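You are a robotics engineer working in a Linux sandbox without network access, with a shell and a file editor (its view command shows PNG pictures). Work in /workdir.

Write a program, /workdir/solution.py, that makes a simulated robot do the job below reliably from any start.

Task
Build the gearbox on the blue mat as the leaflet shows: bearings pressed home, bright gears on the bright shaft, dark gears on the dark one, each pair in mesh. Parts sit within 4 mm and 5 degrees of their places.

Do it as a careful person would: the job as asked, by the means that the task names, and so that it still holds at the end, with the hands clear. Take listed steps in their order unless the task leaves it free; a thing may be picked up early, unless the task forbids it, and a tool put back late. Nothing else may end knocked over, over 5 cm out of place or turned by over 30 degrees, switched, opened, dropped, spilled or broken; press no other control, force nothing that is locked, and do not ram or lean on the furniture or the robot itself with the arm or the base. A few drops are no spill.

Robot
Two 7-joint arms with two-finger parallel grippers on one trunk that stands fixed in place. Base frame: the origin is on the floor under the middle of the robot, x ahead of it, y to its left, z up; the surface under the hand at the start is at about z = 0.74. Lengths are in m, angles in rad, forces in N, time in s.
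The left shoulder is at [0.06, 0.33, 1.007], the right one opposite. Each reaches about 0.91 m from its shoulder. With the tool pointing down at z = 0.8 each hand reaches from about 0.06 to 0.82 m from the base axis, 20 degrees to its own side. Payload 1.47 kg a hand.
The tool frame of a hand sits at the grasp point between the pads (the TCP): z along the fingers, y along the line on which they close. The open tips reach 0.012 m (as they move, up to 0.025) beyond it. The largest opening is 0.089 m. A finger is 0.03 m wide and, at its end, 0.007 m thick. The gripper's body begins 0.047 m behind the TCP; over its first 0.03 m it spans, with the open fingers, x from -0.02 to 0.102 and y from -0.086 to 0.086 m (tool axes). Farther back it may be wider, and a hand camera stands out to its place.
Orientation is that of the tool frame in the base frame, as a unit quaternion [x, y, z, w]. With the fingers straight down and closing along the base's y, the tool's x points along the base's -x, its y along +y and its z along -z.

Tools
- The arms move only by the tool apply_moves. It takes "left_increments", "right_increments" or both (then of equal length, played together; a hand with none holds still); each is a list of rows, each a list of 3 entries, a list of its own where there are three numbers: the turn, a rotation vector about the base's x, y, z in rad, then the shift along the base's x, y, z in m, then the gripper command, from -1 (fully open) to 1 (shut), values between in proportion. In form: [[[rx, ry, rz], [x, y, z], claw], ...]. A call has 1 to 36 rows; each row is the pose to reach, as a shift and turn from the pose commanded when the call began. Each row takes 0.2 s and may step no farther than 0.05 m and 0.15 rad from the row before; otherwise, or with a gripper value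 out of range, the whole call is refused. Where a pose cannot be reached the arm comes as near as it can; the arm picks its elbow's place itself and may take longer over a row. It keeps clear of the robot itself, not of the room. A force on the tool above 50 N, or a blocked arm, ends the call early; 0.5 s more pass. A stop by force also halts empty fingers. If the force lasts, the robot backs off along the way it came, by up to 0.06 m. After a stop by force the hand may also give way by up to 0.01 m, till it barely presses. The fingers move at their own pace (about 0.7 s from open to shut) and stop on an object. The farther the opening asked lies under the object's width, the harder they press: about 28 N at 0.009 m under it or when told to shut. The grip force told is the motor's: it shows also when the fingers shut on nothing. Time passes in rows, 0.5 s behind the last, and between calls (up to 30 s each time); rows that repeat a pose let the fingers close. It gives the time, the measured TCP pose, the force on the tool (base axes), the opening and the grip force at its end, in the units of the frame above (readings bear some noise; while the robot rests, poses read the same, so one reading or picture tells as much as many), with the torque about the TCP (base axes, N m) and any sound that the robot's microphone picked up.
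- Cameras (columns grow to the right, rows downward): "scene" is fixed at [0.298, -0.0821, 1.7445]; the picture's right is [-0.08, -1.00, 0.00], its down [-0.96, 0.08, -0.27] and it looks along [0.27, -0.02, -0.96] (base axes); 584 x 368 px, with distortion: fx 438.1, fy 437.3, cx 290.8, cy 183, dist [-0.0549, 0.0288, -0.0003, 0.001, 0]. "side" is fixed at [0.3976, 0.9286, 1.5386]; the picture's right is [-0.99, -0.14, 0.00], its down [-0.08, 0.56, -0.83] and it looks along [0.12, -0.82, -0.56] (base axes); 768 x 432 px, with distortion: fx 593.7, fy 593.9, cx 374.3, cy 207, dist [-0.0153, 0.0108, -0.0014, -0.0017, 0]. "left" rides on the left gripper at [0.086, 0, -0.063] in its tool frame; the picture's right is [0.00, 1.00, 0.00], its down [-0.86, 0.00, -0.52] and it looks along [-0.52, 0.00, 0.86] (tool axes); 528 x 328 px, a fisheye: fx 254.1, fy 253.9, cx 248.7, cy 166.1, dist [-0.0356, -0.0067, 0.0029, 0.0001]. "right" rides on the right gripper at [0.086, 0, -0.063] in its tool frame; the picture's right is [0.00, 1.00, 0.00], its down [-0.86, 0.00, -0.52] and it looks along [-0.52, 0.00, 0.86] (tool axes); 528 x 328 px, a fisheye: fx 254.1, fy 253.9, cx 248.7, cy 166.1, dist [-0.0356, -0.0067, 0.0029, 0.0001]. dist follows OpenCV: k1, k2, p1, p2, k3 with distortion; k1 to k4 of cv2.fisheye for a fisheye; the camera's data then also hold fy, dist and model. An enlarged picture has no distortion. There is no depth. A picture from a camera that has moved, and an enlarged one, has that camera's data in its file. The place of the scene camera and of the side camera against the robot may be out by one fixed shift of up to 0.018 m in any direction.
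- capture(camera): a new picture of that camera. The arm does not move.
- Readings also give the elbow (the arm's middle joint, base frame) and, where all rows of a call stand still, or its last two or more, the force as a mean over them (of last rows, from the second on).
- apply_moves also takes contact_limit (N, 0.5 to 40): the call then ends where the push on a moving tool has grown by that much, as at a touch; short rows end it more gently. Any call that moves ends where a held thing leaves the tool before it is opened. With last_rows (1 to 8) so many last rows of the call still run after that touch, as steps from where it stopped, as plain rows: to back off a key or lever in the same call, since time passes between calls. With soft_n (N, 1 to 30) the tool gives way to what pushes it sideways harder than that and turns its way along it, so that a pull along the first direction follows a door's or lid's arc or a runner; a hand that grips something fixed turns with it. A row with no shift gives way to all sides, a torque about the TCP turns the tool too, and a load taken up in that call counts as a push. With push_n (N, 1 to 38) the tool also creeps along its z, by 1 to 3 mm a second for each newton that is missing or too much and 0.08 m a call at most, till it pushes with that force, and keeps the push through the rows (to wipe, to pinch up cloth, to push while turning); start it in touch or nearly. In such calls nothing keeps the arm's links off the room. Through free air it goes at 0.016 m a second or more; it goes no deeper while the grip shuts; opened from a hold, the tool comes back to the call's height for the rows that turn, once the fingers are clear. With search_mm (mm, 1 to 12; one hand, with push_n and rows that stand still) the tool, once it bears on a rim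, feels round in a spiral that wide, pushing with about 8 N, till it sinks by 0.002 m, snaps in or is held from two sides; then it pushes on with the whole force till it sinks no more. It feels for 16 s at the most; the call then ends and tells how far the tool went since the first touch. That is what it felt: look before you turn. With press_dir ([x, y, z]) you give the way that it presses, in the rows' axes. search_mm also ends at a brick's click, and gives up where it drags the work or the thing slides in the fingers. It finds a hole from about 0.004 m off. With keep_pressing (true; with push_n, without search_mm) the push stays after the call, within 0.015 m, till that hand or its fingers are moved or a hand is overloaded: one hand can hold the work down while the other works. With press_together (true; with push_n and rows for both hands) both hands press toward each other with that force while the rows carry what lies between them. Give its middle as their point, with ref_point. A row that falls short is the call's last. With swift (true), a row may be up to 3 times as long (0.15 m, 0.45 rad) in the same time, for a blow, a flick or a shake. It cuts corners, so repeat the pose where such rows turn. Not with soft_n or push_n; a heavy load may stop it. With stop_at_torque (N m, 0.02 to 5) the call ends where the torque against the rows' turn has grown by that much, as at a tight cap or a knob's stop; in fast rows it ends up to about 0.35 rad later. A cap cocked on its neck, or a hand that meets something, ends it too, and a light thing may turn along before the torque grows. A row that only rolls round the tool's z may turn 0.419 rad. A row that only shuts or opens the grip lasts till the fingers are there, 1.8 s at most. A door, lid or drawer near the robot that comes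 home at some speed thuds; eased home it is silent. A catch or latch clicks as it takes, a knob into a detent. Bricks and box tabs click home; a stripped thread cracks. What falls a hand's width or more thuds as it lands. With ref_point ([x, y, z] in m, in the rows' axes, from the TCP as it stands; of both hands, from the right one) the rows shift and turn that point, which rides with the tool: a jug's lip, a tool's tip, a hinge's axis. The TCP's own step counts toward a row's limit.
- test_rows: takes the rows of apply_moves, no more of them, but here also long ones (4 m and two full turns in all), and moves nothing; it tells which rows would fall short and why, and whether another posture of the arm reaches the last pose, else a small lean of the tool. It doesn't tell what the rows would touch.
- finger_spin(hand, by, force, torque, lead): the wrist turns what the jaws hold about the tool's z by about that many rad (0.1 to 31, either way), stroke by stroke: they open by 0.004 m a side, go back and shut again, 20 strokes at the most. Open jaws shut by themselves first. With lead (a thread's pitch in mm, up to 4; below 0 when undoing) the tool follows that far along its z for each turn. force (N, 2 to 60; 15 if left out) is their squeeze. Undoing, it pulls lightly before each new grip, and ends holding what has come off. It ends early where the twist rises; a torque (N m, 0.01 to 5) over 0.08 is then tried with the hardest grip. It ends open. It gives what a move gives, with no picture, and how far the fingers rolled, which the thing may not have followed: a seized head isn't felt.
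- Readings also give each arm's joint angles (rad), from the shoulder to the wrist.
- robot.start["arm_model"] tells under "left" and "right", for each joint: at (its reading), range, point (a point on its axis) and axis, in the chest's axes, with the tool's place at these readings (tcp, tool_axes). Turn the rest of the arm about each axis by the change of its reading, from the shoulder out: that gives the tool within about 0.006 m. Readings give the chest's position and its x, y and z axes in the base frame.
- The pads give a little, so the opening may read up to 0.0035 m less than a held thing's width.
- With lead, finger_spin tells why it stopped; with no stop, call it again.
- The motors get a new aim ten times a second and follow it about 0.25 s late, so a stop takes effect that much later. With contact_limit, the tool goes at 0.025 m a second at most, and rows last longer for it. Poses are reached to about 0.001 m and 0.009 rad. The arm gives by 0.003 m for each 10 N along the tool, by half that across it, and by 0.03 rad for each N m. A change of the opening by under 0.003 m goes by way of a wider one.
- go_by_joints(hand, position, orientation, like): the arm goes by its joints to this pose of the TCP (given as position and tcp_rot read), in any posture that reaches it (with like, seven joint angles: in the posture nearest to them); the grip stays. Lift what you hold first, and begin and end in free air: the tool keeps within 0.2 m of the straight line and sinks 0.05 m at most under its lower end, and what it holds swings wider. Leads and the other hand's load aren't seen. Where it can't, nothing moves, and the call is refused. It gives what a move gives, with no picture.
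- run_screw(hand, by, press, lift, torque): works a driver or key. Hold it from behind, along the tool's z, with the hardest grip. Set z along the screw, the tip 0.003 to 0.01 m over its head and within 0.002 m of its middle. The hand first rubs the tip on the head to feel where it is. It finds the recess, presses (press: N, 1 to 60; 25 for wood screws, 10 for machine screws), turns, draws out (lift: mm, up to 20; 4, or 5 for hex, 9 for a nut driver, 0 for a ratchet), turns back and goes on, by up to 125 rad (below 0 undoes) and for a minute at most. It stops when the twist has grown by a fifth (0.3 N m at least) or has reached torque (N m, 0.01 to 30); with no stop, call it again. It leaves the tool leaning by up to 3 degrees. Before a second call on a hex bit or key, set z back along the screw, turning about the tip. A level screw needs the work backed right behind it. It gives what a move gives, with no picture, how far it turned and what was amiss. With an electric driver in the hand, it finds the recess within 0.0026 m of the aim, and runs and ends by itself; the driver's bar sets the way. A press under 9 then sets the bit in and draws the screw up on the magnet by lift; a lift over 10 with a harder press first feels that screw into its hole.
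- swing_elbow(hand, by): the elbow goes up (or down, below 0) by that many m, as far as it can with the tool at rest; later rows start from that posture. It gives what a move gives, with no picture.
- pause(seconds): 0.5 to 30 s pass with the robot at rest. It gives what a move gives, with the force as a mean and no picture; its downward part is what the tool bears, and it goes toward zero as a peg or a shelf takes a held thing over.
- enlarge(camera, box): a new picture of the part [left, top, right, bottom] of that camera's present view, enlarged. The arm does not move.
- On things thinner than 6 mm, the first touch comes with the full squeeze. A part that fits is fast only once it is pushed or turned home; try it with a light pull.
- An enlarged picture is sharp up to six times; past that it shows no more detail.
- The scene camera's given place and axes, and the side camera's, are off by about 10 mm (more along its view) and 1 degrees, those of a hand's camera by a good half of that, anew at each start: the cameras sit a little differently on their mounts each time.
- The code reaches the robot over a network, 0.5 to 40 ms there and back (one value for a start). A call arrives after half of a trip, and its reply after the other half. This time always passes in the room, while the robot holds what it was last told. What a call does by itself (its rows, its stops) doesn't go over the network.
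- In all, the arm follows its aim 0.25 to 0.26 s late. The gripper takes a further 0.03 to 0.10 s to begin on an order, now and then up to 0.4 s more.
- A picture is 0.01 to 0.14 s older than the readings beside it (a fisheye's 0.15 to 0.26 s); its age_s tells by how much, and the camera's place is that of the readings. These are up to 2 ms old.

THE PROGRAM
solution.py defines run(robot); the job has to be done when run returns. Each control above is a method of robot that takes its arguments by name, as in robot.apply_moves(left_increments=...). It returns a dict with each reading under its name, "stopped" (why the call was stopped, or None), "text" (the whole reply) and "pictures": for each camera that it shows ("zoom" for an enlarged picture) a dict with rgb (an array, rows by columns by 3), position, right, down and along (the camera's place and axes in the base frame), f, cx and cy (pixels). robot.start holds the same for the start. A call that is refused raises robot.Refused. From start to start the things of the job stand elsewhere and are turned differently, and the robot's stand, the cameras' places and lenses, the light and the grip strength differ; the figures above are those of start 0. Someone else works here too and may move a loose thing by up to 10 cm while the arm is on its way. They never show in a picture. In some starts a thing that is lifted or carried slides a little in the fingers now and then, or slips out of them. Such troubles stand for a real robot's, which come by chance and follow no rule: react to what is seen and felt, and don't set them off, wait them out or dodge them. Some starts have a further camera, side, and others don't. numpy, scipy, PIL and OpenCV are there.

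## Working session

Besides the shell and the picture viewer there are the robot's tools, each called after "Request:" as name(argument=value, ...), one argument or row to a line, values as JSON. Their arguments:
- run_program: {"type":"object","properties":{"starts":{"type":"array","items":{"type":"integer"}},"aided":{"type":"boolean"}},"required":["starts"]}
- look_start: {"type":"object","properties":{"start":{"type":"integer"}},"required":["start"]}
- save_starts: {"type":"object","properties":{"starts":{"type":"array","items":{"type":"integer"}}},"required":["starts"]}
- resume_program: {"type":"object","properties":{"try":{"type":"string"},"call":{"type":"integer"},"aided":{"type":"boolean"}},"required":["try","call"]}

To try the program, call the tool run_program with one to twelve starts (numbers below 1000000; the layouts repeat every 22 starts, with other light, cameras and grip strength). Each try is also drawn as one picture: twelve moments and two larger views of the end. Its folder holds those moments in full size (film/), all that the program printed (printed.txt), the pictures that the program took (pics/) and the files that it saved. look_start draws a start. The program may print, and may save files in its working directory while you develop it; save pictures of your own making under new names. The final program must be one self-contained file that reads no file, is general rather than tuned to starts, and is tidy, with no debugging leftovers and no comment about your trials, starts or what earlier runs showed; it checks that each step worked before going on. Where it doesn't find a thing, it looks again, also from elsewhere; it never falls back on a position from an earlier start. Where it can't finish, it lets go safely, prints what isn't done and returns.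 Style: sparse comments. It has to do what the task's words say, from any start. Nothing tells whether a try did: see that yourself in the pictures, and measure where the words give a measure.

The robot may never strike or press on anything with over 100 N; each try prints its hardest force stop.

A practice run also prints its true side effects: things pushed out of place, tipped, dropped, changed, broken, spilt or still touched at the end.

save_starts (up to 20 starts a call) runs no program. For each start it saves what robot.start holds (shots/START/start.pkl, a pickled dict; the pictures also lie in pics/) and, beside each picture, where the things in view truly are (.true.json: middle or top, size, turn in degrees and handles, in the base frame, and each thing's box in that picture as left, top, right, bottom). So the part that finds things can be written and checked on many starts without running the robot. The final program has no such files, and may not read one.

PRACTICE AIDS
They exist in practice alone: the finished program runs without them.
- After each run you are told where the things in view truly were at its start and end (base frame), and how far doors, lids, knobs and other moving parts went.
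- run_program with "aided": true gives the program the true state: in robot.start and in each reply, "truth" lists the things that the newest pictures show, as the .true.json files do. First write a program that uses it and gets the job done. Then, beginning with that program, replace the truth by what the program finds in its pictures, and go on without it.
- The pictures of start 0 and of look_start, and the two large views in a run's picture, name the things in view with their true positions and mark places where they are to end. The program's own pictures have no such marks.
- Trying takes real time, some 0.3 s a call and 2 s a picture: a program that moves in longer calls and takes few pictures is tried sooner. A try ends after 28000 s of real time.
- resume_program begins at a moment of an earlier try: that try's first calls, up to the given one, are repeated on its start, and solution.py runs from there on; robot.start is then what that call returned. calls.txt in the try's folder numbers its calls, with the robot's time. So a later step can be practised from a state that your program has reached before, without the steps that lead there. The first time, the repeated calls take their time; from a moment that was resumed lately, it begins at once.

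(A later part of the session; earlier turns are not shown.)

```bash
cd /workdir && ls && wc -l src/*.py && cat build.py
```

```text
build.py
c1.py
dev.py
hooks.py
mock.py
off.py
old
pics
runs
shots
solution.py
src
start0
tmp
   255 src/arm.py
   127 src/bench.py
   141 src/case.py
    15 src/head.py
   332 src/job.py
    99 src/kin.py
   172 src/parts.py
   175 src/picture.py
   186 src/plan.py
   221 src/scout.py
   371 src/sight.py
    44 src/util.py
  2138 total
import sys,re
parts=[open(f'/workdir/src/{f}.py').read().strip('\n') for f in ('head','util','kin','picture','case','parts','bench','sight','arm','plan','scout','job')]
s=parts[0]+'\n'+parts[1]+'\n\n\n'+'\n\n\n'.join(parts[2:])+'\n'
if 'final' in sys.argv: s=''.join(l for l in s.splitlines(True) if not l.lstrip().startswith('trace('))
else: s+='\n\n'+open('/workdir/hooks.py').read()+(open(sys.argv[1]).read() if sys.argv[1:] else '')
compile(s,'solution.py','exec'); open('/workdir/solution.py','w').write(s); print(len(s.splitlines()),'lines')
```

```bash
cd /workdir && cat src/head.py src/util.py src/arm.py
```

```text
"""Builds the gearbox on the blue mat. Lengths are in m and angles in rad unless marked mm."""
import functools
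import itertools
import math
import time
from dataclasses import dataclass, replace

import cv2
import numpy as np
from scipy import ndimage
from scipy.optimize import least_squares
from scipy.spatial.transform import Rotation

MM = 0.001
TABLE = 0.74
UP = np.array([0.0, 0.0, 1.0])
DOWN = np.diag([-1.0, 1.0, -1.0])


class Trouble(Exception):
    pass


def norm(v):
    return np.linalg.norm(v, axis=-1)


def unit(v):
    return v / (norm(v)[..., None] + 1e-12)


def wrap(angle, period=2 * math.pi):
    return (angle + period / 2) % period - period / 2


def turn_of(rotvec):
    return Rotation.from_rotvec(rotvec).as_matrix()


def heading(angle):
    return np.stack([np.cos(angle), np.sin(angle), 0 * np.asarray(angle)], -1)


def around(count):
    return np.arange(count) * (2 * math.pi / count)


def at_height(point, z):
    return np.array([point[0], point[1], z])


def hand_rotation(yaw, pitch=0.0):
    """Fingers down, the hand camera looking along yaw; pitch leans the fingers that way."""
    return turn_of(np.multiply.outer(yaw, UP)) @ turn_of([0, -pitch, 0]) @ DOWN


def frame_of(axis):
    """A rotation that takes the vertical to axis."""
    return turn_of(unit(np.cross(UP, axis + [1e-9, 0, 0])) * math.acos(np.clip(axis[2], -1, 1)))
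FULL_OPENING = 0.0888


def tip_length(opening):
    return np.interp(opening, [0, 0.015, 0.03, 0.045, 0.06, 0.075, 0.0888],
                     [0.0244, 0.0252, 0.0251, 0.0236, 0.0212, 0.0173, 0.0123])


@functools.lru_cache(maxsize=256)
def hand_balls(opening):
    """The hand as balls (x, y, z, radius) in the tool frame."""
    gap, tip = opening / 2 / MM, tip_length(opening) / MM
    knuckle = np.interp(2 * gap, [0, 22, 45, 89], [52, 62, 71, 86])
    balls = []
    for y in (gap + 0.5, gap + 7):
        balls += [(x, y, tip, 0) for x in np.linspace(-13, 13, 7)]
        balls += [(x, y, tip - up, 0) for x in (-15, 15) for up in (2, 8, 16, 28, 40)]
    balls += [(x, gap + 12, tip - up, 0) for x in (-10, -3.5, 3.5, 10) for up in (8, 22)]
    balls += [(x, gap + 8 + s * (knuckle - gap - 18), -18 - s * 34, 10) for x in (-4, 4) for s in (0, 0.35, 0.7, 1)]
    balls += [(x, y, -53, 6) for x in (-15, -5, 5, 15) for y in (5, 15, 25, 36, 47)]
    balls += [(0, y, z, r) for y in (10, 32) for z, r in ((-78, 27), (-105, 31), (-132, 36))]
    balls += [(x, -y, z, r) for x, y, z, r in balls]
    balls += [(-38, 0, -92, 23), (-38, 0, -112, 23), (90, 0, -68, 20), (72, 0, -82, 11), (54, 0, -96, 11)]
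    return np.array(balls) * MM


def placed(balls, positions, rotations):
    return positions[..., None, :] + balls[:, :3] @ np.swapaxes(rotations, -1, -2)


class Arm:
    """Moves one arm by dead reckoning from the commanded pose, and takes its pictures."""

    def __init__(self, robot, side, bench):
        start = robot.start
        self.robot, self.side, self.bench = robot, side, bench
        self.kinematics = Kinematics(start["arm_model"][side], np.array(start["chest position"]), np.array(start["chest axes"]))
        self.camera = Camera()
        self.lens = start["pictures"][side]
        self.reply, self.heard = start, ""
        self.opening = FULL_OPENING
        self.held = self.held_look = None
        self.width = 0.0
        self.other = None
        self.calibrated = self.parked = False
        self.bias, self.skew = np.zeros(3), np.eye(3)
        self.moved_at = self.hover_height = 0.0
        self.adopt_reading()

    def read(self, name):
        return np.array(self.reply[f"{self.side}_{name}"])

    def pose(self):
        """The commanded pose, corrected by the last picture's own pose."""
        return self.position + self.bias, self.skew @ self.rotation

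    def load(self):
        return self.held.carried(*self.pose())

    def pinches(self):
        return self.read("grip_width") > self.opening + 0.002

    def adopt_reading(self):
        self.position, self.rotation = self.read("position"), Rotation.from_quat(self.read("tcp_rot")).as_matrix()

    def call(self, control, **arguments):
        reply = control(**arguments)
        self.heard += " ".join(line for line in reply["text"].splitlines() if line.startswith("heard"))
        return reply

    def act(self, control, **arguments):
        self.reply = self.call(control, **arguments)
        self.moved_at, self.parked = time.process_time(), False
        if self.reply["stopped"]:
            self.adopt_reading()
        return self.reply["stopped"]

    def send(self, poses, **options):
        claw = float(np.clip(1 - 2 * self.opening / FULL_OPENING, -1, 1))
        rows = [[list(map(float, turn)), list(map(float, shift)), claw] for turn, shift in poses]
        self.position, self.rotation = self.position + poses[-1][1], turn_of(poses[-1][0]) @ self.rotation
        return self.act(self.robot.apply_moves, **{f"{self.side}_increments": rows}, **options)

    def slide(self, *legs, **options):
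        """Runs along legs, each a shift or a (shift, row length); gives why it was stopped, if so."""
        stops = [np.zeros(3)]
        for leg in legs:
            shift, step = leg if isinstance(leg, tuple) else (leg, 0.03)
            stops += list(np.linspace(stops[-1], stops[-1] + shift, max(1, math.ceil(norm(shift) / step)) + 1)[1:])
        return self.send([(np.zeros(3), stop) for stop in stops[1:]], **options)

    def make_good(self):
        """Goes on by what the tool has fallen short, as it does at a long reach."""
        short = self.pose()[0] - self.read("position")
        if 0.003 < norm(short) < 0.01:
            trace("short", short * 1e3, self.read("joint angles"))
            self.bias = self.bias - short
            self.slide(short, contact_limit=6)

    def back_to_hover(self, *first_legs):
        rise = self.hover_height - self.position[2] - sum(leg[0][2] for leg in first_legs)
        return self.slide(*first_legs, rise * UP) if rise > 0.002 else None

    def set_opening(self, opening):
        if abs(opening - self.opening) > 1e-4:
            self.opening = opening
            self.slide(np.zeros(3))

    def balls(self):
        hand = hand_balls(round(max(self.opening, float(self.read("grip_width"))), 3))
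        return hand if self.held is None else np.concatenate([hand, self.held.balls()])

    def body(self, joints, hand):
        positions, rotations, links = self.kinematics.forward(joints)
        return np.concatenate([links, placed(hand, positions, rotations)], 1), np.concatenate([LINK_RADII, hand[:, 3]])

    def strain(self, joints):
        """A cost for links that come near to something and for a stretched elbow; endless where they touch."""
        clearance = (self.bench.gap(self.kinematics.forward(joints)[2]) - LINK_RADII).min(1)
        return np.where(clearance > 0.012, 25 * np.maximum(0.04 - clearance, 0) + 6 * np.maximum(0.95 - joints[:, 3], 0), np.inf)

    def postures(self, position, rotation, near=None, pull=0.15):
        """Joint angles for a pose that keep the links clear, the plainest first, and their costs."""
        joints, swings = self.kinematics.postures(position, rotation)
        if not len(joints):
            return joints, swings
        cost = abs(swings) + 0.3 * abs(joints[:, 2]) + np.maximum(abs(joints[:, 0]) - 1.7, 0) + self.strain(joints)
        if near is not None:
            cost = cost + pull * abs(joints - near).sum(1)
        order = np.argsort(cost)[:np.isfinite(cost).sum()]
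        return joints[order], cost[order]

    def stroke(self, position, rotation, rise):
        """A posture at rise above a pose from which the tool can go straight down to it, and its cost."""
        high, costs = (values[:10] for values in self.postures(position + rise * UP, rotation))
        if not len(high):
            return None, math.inf
        low = self.kinematics.slid(high, -rise * UP)
        sound = self.kinematics.allows(low) & (abs(low - high).max(1) < 0.15 + 4 * rise)
        costs = np.where(sound, costs + np.maximum(self.strain(low) - self.strain(high), 0), np.inf)
        return high[costs.argmin()], costs.min()

    def path_is_clear(self, begin, end, hand, other):
        share = np.linspace(0, 1, 12 + int(abs(end - begin).max() * 16))[:, None]
        joints = begin + share * (end - begin)
        path = self.kinematics.forward(joints)[0]
        if norm(path - path[0] - share * (path[-1] - path[0])).max() > 0.16 or path[:, 2].min() < path[[0, -1], 2].min() - 0.03:
            return False
        centres, radii = self.body(joints, hand)
        gaps = self.bench.gap(centres) - radii
        large = radii > 0.009
        apart = (norm(centres[:, large, None] - other[0]) - other[1]).min(2) - radii[large]
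        return all((gap.min(0) > np.minimum(margin, np.minimum(gap[0], gap[-1]) - 0.003)).all()
                   for gap, margin in ((gaps, 0.012), (apart, 0.05))) and apart[-1].min() > 0.02 and gaps[-1].min() > 0

    def route(self, position, rotation, like=None):
        """Postures to pass through on the way to a pose, or None. A load is carried no higher than it has to be."""
        here, hand = self.read("joint angles"), self.balls()
        centres, radii = self.other.body(self.other.read("joint angles")[None], self.other.balls())
        other = centres[0, radii > 0.009], radii[radii > 0.009]
        goals = (self.postures(position, rotation, here) if like is None else self.postures(position, rotation, like, 3))[0][:2]
        shoulder, climb = self.kinematics.points[0], position[2] - self.position[2]
        ways = [([share], (0, -share * climb)) for share in (0.8, 0.65, 0.5, 0.35) if self.held is not None and climb > 0.03] + [([], (0, 0))]
        ways += itertools.product(([0.5], [0], [1], [0, 1], [0, 0.5, 1]), ((0, 0.06), (0.05, 0.08), (0.03, 0.15), (0.15, 0.1), (0.25, 0.15)))
        for (shares, (pull, rise)), goal in itertools.product(ways, goals):
            route = [here]
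            for share in shares:
                joints = here + share * (goal - here)
                via, turned = (value[0] for value in self.kinematics.forward(joints[None])[:2])
                inward = at_height(shoulder, via[2]) - via + [0, 0.3 if self.side == "right" else 0, 0]
                route += list(self.postures(via + pull * unit(inward) + rise * UP, turned, joints, 1)[0][:1])
            route.append(goal)
            if len(route) > len(shares[:1]) + 1 and all(self.path_is_clear(a, b, hand, other) for a, b in zip(route, route[1:])):
                return route[1:]
        return None

    def go(self, joints, pose=None, halvings=3):
        position, rotation = pose or (value[0] for value in self.kinematics.forward(joints[None])[:2])
        try:
            stopped = self.act(self.robot.go_by_joints, hand=self.side, position=position.tolist(),
                               orientation=Rotation.from_matrix(rotation).as_quat().tolist(), like=joints.tolist())
        except self.robot.Refused as refusal:
            trace("refused", halvings, self.read("joint angles"), joints, refusal)
            if not halvings:
                raise Trouble(f"the {self.side} arm found no way") from refusal
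            self.go((self.read("joint angles") + joints) / 2, None, halvings - 1)
            self.go(joints, (position, rotation), halvings - 1)
            return
        if stopped:
            raise Trouble(f"the {self.side} arm was stopped on its way: {stopped}")
        self.position, self.rotation = position, rotation

    def eased(self, route):
        """The route in short stages, so that a load never moves fast."""
        stages = []
        for begin, end in zip([self.read("joint angles")] + route, route):
            length = norm(np.diff(self.kinematics.forward(np.linspace(begin, end, 6))[0], axis=0)).sum()
            stages += list(np.linspace(begin, end, 2 + int(max(length / 0.045, abs(end - begin).max() / 0.8)))[1:])
        return stages

    def follow(self, route, position, rotation):
        self.hover_height = 0.0
        for joints in (route if self.held is None else self.eased(route))[:-1]:
            self.go(joints)
        self.go(route[-1], (position, rotation))

    def travel(self, position, rotation, like=None):
        route = self.route(position, rotation, like)
        if route is None:
            raise Trouble(f"no clear way for the {self.side} arm")
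        self.follow(route, position, rotation)

    def hover(self, stroke):
        self.travel(stroke.position + stroke.rise * UP, stroke.rotation, stroke.joints)
        self.hover_height = self.position[2]

    def picture(self, target=None, radius=None):
        """The whole view, or the part of it within radius of target, enlarged."""
        time.sleep(max(0.0, 0.3 - (time.process_time() - self.moved_at)))
        self.moved_at = -math.inf
        if target is None:
            data = self.call(self.robot.capture, camera=self.side)["pictures"][self.side]
        else:
            right, down, along = CAMERA_AXES @ self.rotation.T
            lens = Picture(dict(self.lens, position=self.position + self.rotation @ CAMERA_PLACE, right=right, down=down, along=along), self.camera)
            half = np.clip(lens.focus[0] * math.atan(radius / norm(target - lens.eye)), 24, lens.size.min() / 2)
            middle = np.clip(lens.project(target), half, lens.size - half)
            box = np.round([*(middle - half), *(middle + half)]).tolist()
            data = self.call(self.robot.enlarge, camera=self.side, box=box)["pictures"]["zoom"]
        picture = Picture(data, self.camera, float(self.read("grip_width")))
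        position, rotation = picture.tool()
        self.bias, self.skew = position - self.position, rotation @ self.rotation.T
        return picture

    def view(self, target, radius, distance, unlike=(), without=None, pitches=(0.0, -0.25, 0.25, 0.5)):
        """Takes the camera to a clear sight of target, away from the eyes in unlike; None if it can't."""
        hand, yaws = self.balls(), around(16) + 0.2
        rotations = np.concatenate([hand_rotation(yaws, pitch) for pitch in pitches])
        rays = rotations @ [-0.276, 0, 0.961]
        eyes = target - distance * rays
        positions = eyes - rotations @ CAMERA_PLACE
        costs = 3 * (1 + rays[:, 2]) + norm(positions - self.position) + 0.1 * norm(rotations[..., 0] - self.rotation[:, 0])
        costs += sum(1.5 * np.exp(-(norm(unit(target - other) - rays) / 0.4) ** 2) for other in unlike)
        costs += 3 * self.bench.hidden(target + 0.007 * heading(around(4))[:, None], eyes, without).mean(0)
        clear = (self.bench.gap(placed(hand, positions, rotations)) - hand[:, 3]).min(1) > 0.02
        options = []
        for index in np.argsort(costs):
            if clear[index] and len(options) < 8:
                options += [(costs[index] + 0.5 * cost, index) for cost in self.postures(positions[index], rotations[index])[1][:1]]
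        for _, index in sorted(options)[:4]:
            route = self.route(positions[index], rotations[index])
            if route:
                self.follow(route, positions[index], rotations[index])
                return self.picture(target, radius)
        return None
```

```bash
cd /workdir && cat src/plan.py
```

```text
YAWS = around(48)
RELEASE = 0.0045
MOST_LEAN = 1.15


@dataclass
class Stroke:
    """A pose that the tool goes straight down to from rise above it, where the arm has these joints."""
    cost: float
    position: np.ndarray
    rotation: np.ndarray
    joints: np.ndarray
    rise: float
    opening: float
    held: Part
    target: Part
    drop: float = 0.0


@dataclass
class Plan:
    cost: float
    arm: Arm
    part: Part
    width: float
    pick: Stroke
    way_out: np.ndarray
    place: Stroke


def pitch_of(held):
    return math.atan2(-held.axis[0], -held.axis[2])


def in_hand(kind, pitch, pad, height, depth=0.0):
    """The part in the tool frame, with a point of the pads at that height (mm) and depth past its axis."""
    axis, past = np.array([-math.sin(pitch), 0, -math.cos(pitch)]), np.sign(pitch) * np.array([-math.cos(pitch), 0, math.sin(pitch)])
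    return Part(kind, pad - (height * axis + depth * past) * MM, axis)


def end_holds(kind):
    """Holds from the top end: their cost, width and the part in the tool frame."""
    for (rank, (radius, bite)), pitch, shift in itertools.product(enumerate(kind.holds), (0, 0.12, 0.25, 0.4, 0.55, 0.7), (0, 4, -4, 8, -8, 11, -11)):
        for sign in (1, -1) if pitch else (1,):
            pad = np.array([sign * shift * MM, 0, tip_length(2 * radius * MM)])
            yield 0.3 * rank + 0.006 * shift ** 2 + 3 * max(pitch - 0.3, 0) * (not kind.slender), 2 * radius * MM, in_hand(kind, sign * pitch, pad, bite)


def side_holds(kind):
    """Holds from the side with a corner of the pads, for a part that lies; best where they grip a long line near its middle."""
    radius = kind.holds[0][0]
    _, low, top = min(kind.cylinders(), key=lambda cylinder: abs(cylinder[0] - radius))
    depths = (0.55 * radius, 0.8 * radius) if kind.slender else (3, 6)
    for pitch, depth, corner in itertools.product((0.55, 0.7, 0.85, 1.0, 1.2, 1.57), depths, np.arange(top + 9, low, -6 if kind.long else -3)):
        first, last = max(corner - min(depth * math.tan(pitch), 28), low), min(corner + depth / math.tan(pitch), top)
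        if last - first < 6 or (radius < kind.radius - 1 and corner - 28 * math.sin(pitch) < low + 2):
            continue
        cost = 0.4 + 0.1 * max(12 - last + first, 0) + 0.3 * max(abs(first + last - kind.height) / 2 - 4, 0) / (last - first)
        for sign in (1, -1):
            pad = np.array([-sign * 0.014, 0, tip_length(2 * radius * MM)])
            yield cost + 0.5 * (sign < 0), 2 * radius * MM, in_hand(kind, sign * pitch, pad, corner, depth)


def grips(part):
    """Ways to take a part, the best first: cost, width, opening, the part in the tool frame and the part the same way up."""
    holds = list(end_holds(part.kind)) + ([] if part.axis[2] > 0.95 else list(side_holds(part.kind)))
    ends = [part] if part.kind.long or part.upright else [part, part.flipped()]
    return sorted(((cost + 0.5 * fine ** 2, width, width + margin, held, end) for cost, width, held in holds for end in ends
                   for fine, margin in enumerate((0.01, 0.0055, 0.0035))), key=lambda grip: grip[0])


def hand_rotations(axis, pitch, most_roll):
    """The rotations of a hand at that pitch to an axis, as far as it points down and closes nearly level."""
    rotations = frame_of(axis) @ hand_rotation(YAWS + math.atan2(axis[1], axis[0]), pitch)
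    return rotations[(abs(rotations[:, 2, 1]) <= most_roll) & (rotations[:, 2, 2] < -math.cos(MOST_LEAN))]


def awkwardness(rotations):
    return 0.8 * np.arccos(np.minimum(-rotations[:, 2, 2], 1)) + 3 * abs(rotations[:, 2, 1])


def clearances(bench, positions, rotations, hand, offsets, without=None):
    """For each pose and each offset from it: the least gap between the hand and anything else."""
    centres = placed(hand, positions, rotations)[:, None] + offsets[:, None]
    return (bench.gap(centres, without) - hand[:, 3] - 0.002 * (hand[:, 3] > 0)).min(-1)


def tightness(gaps):
    return 2.5 * np.clip(1 - gaps / 0.005, 0, 1) ** 2


def needed_rise(bench, part, hand, position, rotation):
    """How far the hand has to rise to clear the part, and to bring the part clear of the case."""
    heights, tips = part.skin()[:, 2], placed(hand[:7], position, rotation)[:, 2].min()
    return max(0.05, heights.max() + 0.018 - tips, bench.skyline(part.centre) + 0.026 - heights.min())


def best_stroke(arm, costs, positions, rotations, hand, targets, limit):
    """The cheapest of these poses that the arm can work at: its cost, index, posture and rise; or None."""
    best = None
    for index in np.argsort(costs):
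        if costs[index] >= limit:
            break
        rise = needed_rise(arm.bench, targets[index], hand, positions[index], rotations[index])
        joints, cost = arm.stroke(positions[index], rotations[index], rise)
        if costs[index] + 0.6 * cost < limit:
            limit = costs[index] + 0.6 * cost
            best = limit, index, joints, rise
    return best


def plan_place(arm, held, width, targets, most_drop, limit=12.0, near=None):
    """How to lower a held part to one of the targets (cost, part); it may have to be let go up to most_drop above."""
    poses = [(cost, target, rotation) for cost, target in targets if cost < limit for rotation in hand_rotations(target.axis, pitch_of(held), 0.01)]
    if not poses:
        return None
    costs, targets, rotations = zip(*poses)
    rotations = np.array(rotations)
    positions = np.array([target.foot for target in targets]) - rotations @ held.foot
    hand = np.concatenate([hand_balls(width + RELEASE), hand_balls(width)[:42]])
    heights = np.array([0, 1.5, 3, 4.5, 6, 7.5, 9, 11, 14, 20, 30, 45, 65, 90]) * MM
    gaps = np.minimum.accumulate(clearances(arm.bench, positions, rotations, hand, heights[:, None] * UP)[:, ::-1], 1)[:, ::-1]
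    options = np.where((gaps[:, :7] > 0.0006) & (heights[:7] <= most_drop), heights[:7] * 120 + 0.5 * tightness(gaps[:, 3:10]), np.inf)
    costs = costs + options.min(1) + awkwardness(rotations)
    if near is not None:
        costs += 0.08 * norm(rotations[..., 0] - near[:, 0])
    best = best_stroke(arm, costs, positions, rotations, hand, targets, limit)
    if best is None:
        return None
    cost, index, joints, rise = best
    return Stroke(cost, positions[index], rotations[index], joints, rise, width + RELEASE, held, targets[index], heights[options[index].argmin()])


def way_out(bench, part):
    """The sideways shift that frees a part from under an overhang before it is lifted."""
    if part.upright and (part.kind.long or bench.in_case(part.centre)):
        return np.zeros(3)
    skin = part.skin() + 0.002 * UP
    shifts = np.concatenate([np.zeros((1, 3))] + [length * heading(around(12)) for length in (0.003, 0.007, 0.012, 0.02)])

    def worst_gap(offsets):
        return min(bench.solid_gap(skin + offsets[:, None], part).min(), 0.0015)

    start = worst_gap(np.zeros((1, 3)))
    merits = [worst_gap(shift + np.arange(0, 0.04, 0.004)[:, None] * UP) + min(worst_gap(shift[None] / 2) - start, 0) for shift in shifts]
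    return shifts[np.argmax(merits - 0.1 * norm(shifts))]


def plan_move(arm, part, targets, most_drop, limit, failed=()):
    """The best way for an arm to take a part and bring it to one of the targets, unlike the failed rotations; or None."""
    bench, best, places = arm.bench, None, {}
    out = way_out(bench, part)
    path = np.array([0, 0.005, 0.018, 0.032, 0.05])[:, None] * UP
    path = np.concatenate([path, path[1:] + out]) if out.any() else path
    for base, width, opening, held, end in grips(part):
        if base >= limit:
            break
        rotations = hand_rotations(end.axis, pitch_of(held), 0.4)
        positions = end.foot - rotations @ held.foot
        hand = np.concatenate([hand_balls(opening), hand_balls(width)[:42]])
        costs = base + awkwardness(rotations)
        fit = (costs < limit) & arm.kinematics.in_reach(positions, rotations)
        fit &= placed(hand[:7], positions, rotations)[..., 2].min(1, initial=np.inf) > bench.case.pose[2] + 0.0007
        if not fit.any() or places.get(held, True) is None or (held.gap(hand[:, :3]) - hand[:, 3]).min() < -0.0005:
            continue
        positions, rotations, costs = positions[fit], rotations[fit], costs[fit]
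        gaps = clearances(bench, positions, rotations, hand, path, part)
        costs = np.where(gaps.min(1) > 0.0007, costs + tightness(gaps[:, 1:].min(1)), np.inf)
        if costs.min() >= limit:
            continue
        eyes = positions + 0.05 * UP + rotations @ CAMERA_PLACE
        costs += 0.8 * bench.hidden(end.ring(*part.kind.marks[0], 6)[0][:, None], eyes, part).mean(0)
        costs += 0.05 * norm(rotations[..., 0] - arm.rotation[:, 0])
        costs += sum(1.5 * np.exp(-((rotations - other) ** 2).sum((1, 2)) / 0.3) for other in failed)
        pick = best_stroke(arm, costs, positions, rotations, hand, [part] * len(costs), limit)
        if pick is None:
            continue
        cost, index, joints, rise = pick
        if held not in places:
            places[held] = plan_place(arm, held, width, targets, most_drop, limit - base, rotations[index])
        place = places[held]
        if place and cost + place.cost < limit:
            pick = Stroke(cost, positions[index], rotations[index], joints, rise, opening, held, end)
            best = Plan(cost + place.cost, arm, part, width, pick, out, place)
            limit = best.cost - 0.25
    return best
```

```bash
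cd /workdir && cat src/job.py
```

```text
@dataclass(frozen=True)
class Step:
    """One part's place in mm: its foot when home, where it enters, and how far it may sink by itself."""
    kind: Kind
    place: tuple
    foot: float
    mouth: float
    drop: float


def gear_pair(level):
    return [Step(BRIGHT_GEARS[level], BRIGHT_SEAT, 45 + 12 * level, 124, 9), Step(DARK_GEARS[level], DARK_SEAT, 45 + 12 * level, 114, 9)]


STEPS = [Step(BEARING, BRIGHT_SEAT, 32, 38, 7.5), Step(BEARING, DARK_SEAT, 32, 38, 7.5),
         Step(BRIGHT_SHAFT, BRIGHT_SEAT, 22, 42, 3), Step(DARK_SHAFT, DARK_SEAT, 22, 42, 3), Step(SPINDLE, SPINDLE_HOLE, 22, 38, 6),
         *gear_pair(0), Step(PINION, SPINDLE_HOLE, 45, 84, 9), *gear_pair(1), *gear_pair(2), *gear_pair(3),
         Step(COLLAR, BRIGHT_SEAT, 93, 124, 6), Step(COLLAR, DARK_SEAT, 93, 114, 6), Step(DRUM, DRUM_HOLE, 22, 38, 6),
         *(Step(DOWEL, hole, 45, RIM, 4.5) for hole in DOWEL_HOLES)]
PECKS = ((0, 0), (0, 0), (1, 0), (-1, 0), (0, 0.5), (0, -0.5), (1, 0.5), (-1, -0.5), (2, 0), (-2, 0), (0, 0), (1, -0.5), (-1, 0.5), (0, 1), (0, -1), (3, 0), (-3, 0))


def between_pads(part):
    """A part in the tool frame, centred and squared as the fingers hold it."""
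    part = replace(part, foot=part.foot * [1, 0, 1], axis=unit(part.axis * [1, 0, 1]))
    return part.flipped() if part.axis[2] > 0 and not part.kind.long else part


class Job(Scout):
    def __init__(self, robot):
        super().__init__(robot)
        self.todo = list(STEPS)
        self.let_go = None  # where the last part left the fingers

    def home(self, step):
        return Part(step.kind, self.bench.case.spot(step.place, step.foot), UP)

    # ---- choosing how to move a part

    def relay(self, part, best=None):
        """The better of best and the plans that put the part down where it can be taken well."""
        rests = [(cost, rest) for cost, rest in self.bench.rests(part)
                 if norm(rest.centre - part.centre) > 0.02 or norm(rest.axis - part.axis) > 0.5]
        for arm, penalty in ((self.right, 2.0), (self.left, 3.0)):
            plan = plan_move(arm, part, rests, 0.003, (best.cost if best else 14.0) - penalty, self.failed_at(part))
            best = replace(plan, cost=plan.cost + penalty) if plan else best
        return best

    def plan(self, part, step):
        """Straight to its place if that can be done well, else by way of a rest; else a neighbour out of the way."""
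        best = self.relay(part, plan_move(self.right, part, [(0, self.home(step))], step.drop * MM, 8.0, self.failed_at(part)))
        for other in sorted(self.bench.loose, key=lambda each: each.gap(part.skin()).min()):
            if best is None and other is not part and other.sure and other.gap(part.skin()).min() < 0.04:
                best = self.relay(other)
        return best

    # ---- taking and carrying

    def load_look(self, arm, guess, picture=None, freedom=1.0):
        """The held part as the hand's camera shows it, in the tool frame."""
        kind = guess.kind
        picture = picture or arm.picture(guess.carried(*arm.pose()).centre, 0.01 + max(0.0005 * kind.height, 0.001 * kind.radius))
        position, rotation = picture.tool()
        fit = fit_shape(self.bench, guess.carried(position, rotation), [picture], freedom * ways_in_fingers(rotation), span=0.003 * freedom, close=True)
        return (replace(fit.relative(position, rotation), sights=fit.sights) if fit else replace(guess, sights=((0, picture.eye),))), picture

    def pick(self, plan):
        arm, stroke, part = self.use(plan.arm), plan.pick, plan.part
        self.examined, self.recent = None, []
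        arm.set_opening(stroke.opening)
        arm.hover(stroke)
        picture = arm.picture(part.centre, 0.03 + 0.0005 * part.kind.height)
        flat, tall = part.upright and not part.kind.long, part.upright and part.kind.long
        found = fit_shape(self.bench, part.moved(np.median(self.bench.lifts) * UP), [picture], ways_on_table(part), part, 0.004 * flat)
        trace("hover", found, found and (found.centre - part.centre) * 1e3)
        if found and found.score < (0.25 if part.upright else 0.1):
            self.failures.append((part, stroke.rotation))
            self.lose(part)
            raise Trouble("it is not where it was seen")
        moved = (found.centre - part.centre) * ([0.5, 0.5, 1] if tall else 1) if found and found.score > 0.25 else np.zeros(3)
        shift = stroke.position + moved - arm.pose()[0]
        trace("joints", arm.read("joint angles") - stroke.joints, arm.kinematics.slid(arm.read("joint angles")[None], shift)[0])
        if arm.slide(at_height(shift, 0), shift[2] * UP, contact_limit=6) and arm.pose()[0][2] > stroke.position[2] + 0.0025:
            self.failures.append((part, stroke.rotation))
            raise Trouble("the fingers met something on the way down")
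        arm.make_good()
        arm.set_opening(max(plan.width - 0.01, 0))
        width = float(arm.read("grip_width"))
        trace("gripped", width * 1e3, plan.width * 1e3, arm.read("ft_force"), arm.read("joint angles"))
        if not -0.0035 < width - plan.width < 0.002:
            arm.set_opening(stroke.opening)
            self.failures.append((part, stroke.rotation))
            raise Trouble("the fingers did not close on it")
        self.bench.loose.remove(part)
        arm.held, arm.width = stroke.held, plan.width
        arm.held_look, picture = self.load_look(arm, stroke.held)
        arm.held = between_pads(stroke.target.moved(moved).relative(*picture.tool()))
        trace("held", (arm.held.centre - stroke.held.centre) * 1e3, "look", arm.held_look.score, (arm.held_look.centre - arm.held.centre) * 1e3, math.degrees(pitch_of(arm.held_look) - pitch_of(arm.held)))
        if arm.back_to_hover((0.002 * UP, 0.002), (plan.way_out, 0.004), (0.004 * UP, 0.002)):
            raise Trouble("it slipped in the fingers")

    def check_load(self, arm):
        """Corrects how the part sits in the fingers, by what has changed since it was gripped."""
        if not arm.pinches():
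            raise Trouble("it slipped out of the fingers")
        before = arm.held_look
        now, picture = self.load_look(arm, before)
        same = self.load_look(arm, before, picture, 0)[0]
        trace("load", before.score, same.score, now.score, (now.centre - before.centre) * 1e3, math.degrees(pitch_of(now) - pitch_of(before)))
        if same.score > max(0.7 * before.score, now.score - 0.08, 0.3):
            return
        if now.score < max(0.9 * before.score, 0.4):
            rough = slipped_pose(self.bench, before.carried(*arm.pose()), arm.picture())
            other = rough and self.load_look(arm, rough.relative(*arm.pose()))[0]
            trace("slipped", rough, other and other.score, other and (other.centre - before.centre) * 1e3, other and math.degrees(pitch_of(other) - pitch_of(before)))
            now = other if other and other.score > now.score + 0.05 else now
        if now.score > max(same.score + 0.08, 0.25):
            slight = norm(now.axis - before.axis) < 0.15
            arm.held = between_pads(arm.held.moved(now.centre - before.centre, np.cross(before.axis, now.axis)) if slight else now)
            arm.held_look = now

    def bring(self, arm, stroke, targets, most_drop):
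        """Carries the part to above one of the targets, anew whenever it has shifted in the fingers."""
        for _ in range(4):
            if stroke is None or arm.held.differs(stroke.held):
                stroke = plan_place(arm, arm.held, arm.width, targets, most_drop, near=arm.rotation)
                trace("replanned", stroke, stroke and stroke.target)
                if stroke is None:
                    raise Trouble("it sits badly in the fingers")
            arm.hover(stroke)
            self.check_load(arm)
            if not arm.held.differs(stroke.held):
                return stroke
        raise Trouble("it does not stay put in the fingers")

    def lower(self, arm, goal, mouth, force):
        """Lowers the held part's foot to goal, slowly where it enters; gives how far it stopped short."""
        shift = goal - arm.load().foot
        free = float(np.clip(arm.load().foot[2] - mouth - 0.002, 0, max(-shift[2], 0)))
        slow = min(0.005, -shift[2] - free)
        arm.slide(at_height(shift, 0), -free * UP, (-slow * UP, 0.001), (shift[2] + free + slow) * UP, contact_limit=force)
        trace("lowered", bool(arm.reply["stopped"]), (arm.load().foot[2] - goal[2]) * 1e3, arm.read("ft_force") @ arm.rotation, (arm.read("position") - arm.pose()[0]) * 1e3)
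        if not arm.pinches():
            raise Trouble("it slipped out of the fingers")
        return arm.load().foot[2] - goal[2]

    def release(self, arm):
        self.let_go = arm.load()
        arm.set_opening(arm.width + RELEASE)
        arm.held = None
        arm.back_to_hover((0.004 * UP, 0.002))

    def put_down(self, arm, stroke=None):
        rests = self.bench.rests(arm.load())
        rest = self.bring(arm, stroke, rests, 0.003 if stroke else 0.009).target
        self.lower(arm, rest.foot - 0.002 * UP, rest.foot[2] + 0.002, 3)
        self.release(arm)
        if rest.upright or not rest.kind.slender:
            rest = Part(rest.kind, at_height(rest.centre, self.bench.case.pose[2]), UP)
        self.bench.loose.append(replace(rest, sights=((0.5, rest.foot + UP),) * 2))

    # ---- fitting

    def insert(self, arm, stroke, step):
        """Lowers the held part into its place; where it lands on the edge, looks again and tries a little to the side."""
        home, mouth = self.home(step), self.bench.case.spot(step.place, step.mouth)[2]
        stride = 0.0007 if step.kind is DOWEL else 0.0013 if step.kind.slender else 0.002
        offset, closing = None, arm.rotation[:, 1]
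        arm.slide(min(mouth + 0.01 - arm.load().foot[2], 0) * UP, contact_limit=5)
        for ahead, aside in PECKS:
            picture = arm.picture(at_height(home.foot, max(mouth, home.foot[2] + 0.02)), 0.085)
            offset = case_offset(self.bench, picture, home.foot, arm.load(), offset)
            aim = stride * ahead * np.cross(closing, UP) + (stride * aside - arm.held_look.centre[1]) * closing
            goal = home.foot + offset + aim + (stroke.drop or -0.0007) * UP
            edge = mouth + offset[2]
            short = self.lower(arm, goal, edge, 3 if step.kind is DOWEL else 5)
            if short > 0.0025 and arm.load().foot[2] < edge - 0.002:
                if step.kind.teeth and short < 0.011:
                    self.twist(arm)
                short = self.lower(arm, at_height(arm.load().foot, goal[2]), math.inf, 8)
            if short < 0.0025 or arm.load().foot[2] < edge - 0.007:
                return True
            arm.slide(max(edge + 0.002 - arm.load().foot[2], 0.002) * UP)
            self.check_load(arm)
            if norm(arm.held.axis - stroke.held.axis) > 0.04:
                break
        arm.back_to_hover()
        return False

    def twist(self, arm):
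        """Turns a gear to and fro on its shaft, so that its teeth find their way between those of its mate."""
        swing = 0.5 * math.pi / arm.held.kind.teeth
        turns = [angle * swing * UP for angle in (0.5, 1, 0.5, 0, -0.5, -1, -0.5, 0)]
        arm.send([(turn, -0.0003 * row * UP) for row, turn in enumerate(turns, 1)], ref_point=(arm.load().foot - arm.pose()[0]).tolist())
        trace("twisted", arm.read("ft_force"))

    def press(self, part):
        """Presses a part down with the finger tips, astride the shaft if it is on one."""
        arm, top = self.use(self.right), part.at(part.kind.height)
        opening = 0.017 if part.kind.teeth or part.kind is COLLAR else 0.0
        tips = Part(DOWEL, np.array([0, 0, tip_length(opening) + 0.002]), -UP)
        stroke = plan_place(arm, tips, opening, [(0, Part(DOWEL, top, UP))], 0, near=arm.rotation)
        if stroke is None:
            raise Trouble("there is no room to press")
        arm.set_opening(opening)
        arm.hover(stroke)
        shift = stroke.position + case_offset(self.bench, arm.picture(top, 0.085), top) - arm.pose()[0]
        if not arm.slide(at_height(shift, 0), (shift[2] + 0.004) * UP, contact_limit=8):
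            arm.slide((-(0.014 if opening == 0 else 0.02) * UP, 0.002), contact_limit=14)
        trace("pressed", (arm.read("position")[2] - stroke.position[2]) * 1e3, arm.read("ft_force"), arm.heard)
        arm.back_to_hover()

    def seated_part(self, step):
        """The step's part as seen at or over its place, from where the hand is or else from other sides; or None."""
        home, eyes, most = self.home(step), [], (step.mouth - step.foot + 1) * MM
        top = home.at(step.kind.height)
        for view in range(not self.right.hover_height, 4):
            picture = self.look(top, 0.09, 0.2, eyes) if view else self.right.picture(top, 0.085)
            if picture:
                eyes.append(picture.eye)
                if part := seen_above(self.bench, home, picture, most):
                    return part
        return None

    def seat(self, step):
        """Makes sure that a part which has been let go sits at its place, pressing it where needed."""
        home, snaps = self.home(step), self.right.heard.count("snap")
        for presses in range(4):
            part = self.seated_part(step)
            if part is None:
                self.lose(home)
                raise Trouble("it is not at its place")
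            high = part.foot[2] - home.foot[2]
            if high < 0.0025 and (step.kind is not BEARING or self.right.heard.count("snap") > snaps or (presses > 1 and high < 0.001)):
                return
            if presses < 3:
                self.press(part)
        self.bench.loose.append(replace(part, sights=((0.6, part.foot + UP),) * 2))
        raise Trouble("it does not sit down")

    def secure_bearings(self):
        """Presses the bearings home again, through their shafts, if one has been heard to come loose."""
        for _ in range(2):
            heard = self.right.heard + self.left.heard
            bearings = [part for part in self.bench.fitted if part.kind is BEARING]
            if "pop" in heard and heard.count("snap") - heard.count("pop") < len(bearings):
                for bearing in bearings:
                    stack = [part for part in self.bench.fitted if norm((part.foot - bearing.foot)[:2]) < 0.001]
                    self.press(max(stack, key=lambda part: part.kind.height))

    def attempt(self, step):
        """Moves the step's part once: to its place (True), or to where it can be taken better."""
        home, let_go, self.let_go = self.home(step), self.let_go, None
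        if let_go is None or let_go.kind != step.kind or norm((let_go.centre - home.centre)[:2]) > 0.015:
            self.find_lost()
            part = self.fresh_part(step.kind, home.foot)
            plan = self.plan(part, step)
            trace("plan", part, plan)
            if plan is None:
                self.failures.append((part, np.zeros((3, 3))))
                raise Trouble("there is no room to take hold of it")
            self.pick(plan)
            arm, stroke = plan.arm, plan.place
            if stroke.target.differs(home):
                self.put_down(arm, stroke)
                return False
            for retry in (True, False):
                stroke = self.bring(arm, stroke, [(0, home)], step.drop * MM)
                if self.insert(arm, stroke, step):
                    break
                if not retry:
                    raise Trouble("it would not go in")
            self.release(arm)
        self.let_go = None
        self.seat(step)
        return True

    def free_hands(self):
        """Brings the hands clear and empty after a trouble."""
        for arm in (self.right, self.left):
            for _ in range(4):
                try:
                    if arm.held is not None:
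                        arm.slide(np.zeros(3))
                    if arm.held is not None and not arm.pinches():
                        self.let_go, arm.held = arm.load(), None
                        self.lose(self.let_go)
                    if arm.back_to_hover():
                        continue
                    if arm.held is not None:
                        self.check_load(arm)
                        self.put_down(arm)
                    break
                except Trouble as trouble:
                    print(f"While putting a part down: {trouble}.")
            if arm.held is not None:
                raise Trouble("a part could not be put down")

    def fit(self, step):
        self.wanted = [each.kind for each in self.todo]
        for attempt in range(10):
            trace("STEP", step.kind.name, attempt)
            try:
                if self.attempt(step):
                    self.bench.fitted.append(self.home(step))
                    return
            except Trouble as trouble:
                print(f"The {step.kind.name}: {trouble}.")
                self.free_hands()
        raise Trouble(f"the {step.kind.name} could not be fitted")

    def build(self):
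        self.survey()
        while self.todo:
            self.fit(self.todo[0])
            self.todo.pop(0)
            self.secure_bearings()


def run(robot):
    job = Job(robot)
    try:
        job.build()
        print("The gearbox is built.")
    except (Trouble, robot.Refused) as trouble:
        print(f"Stopped: {trouble}. Not fitted: {', '.join(step.kind.name for step in job.todo) or 'nothing'}.")
    try:
        job.free_hands()
        job.park(job.right)
        job.park(job.left)
    except (Trouble, robot.Refused) as trouble:
        print(f"The hands could not be withdrawn: {trouble}.")
```

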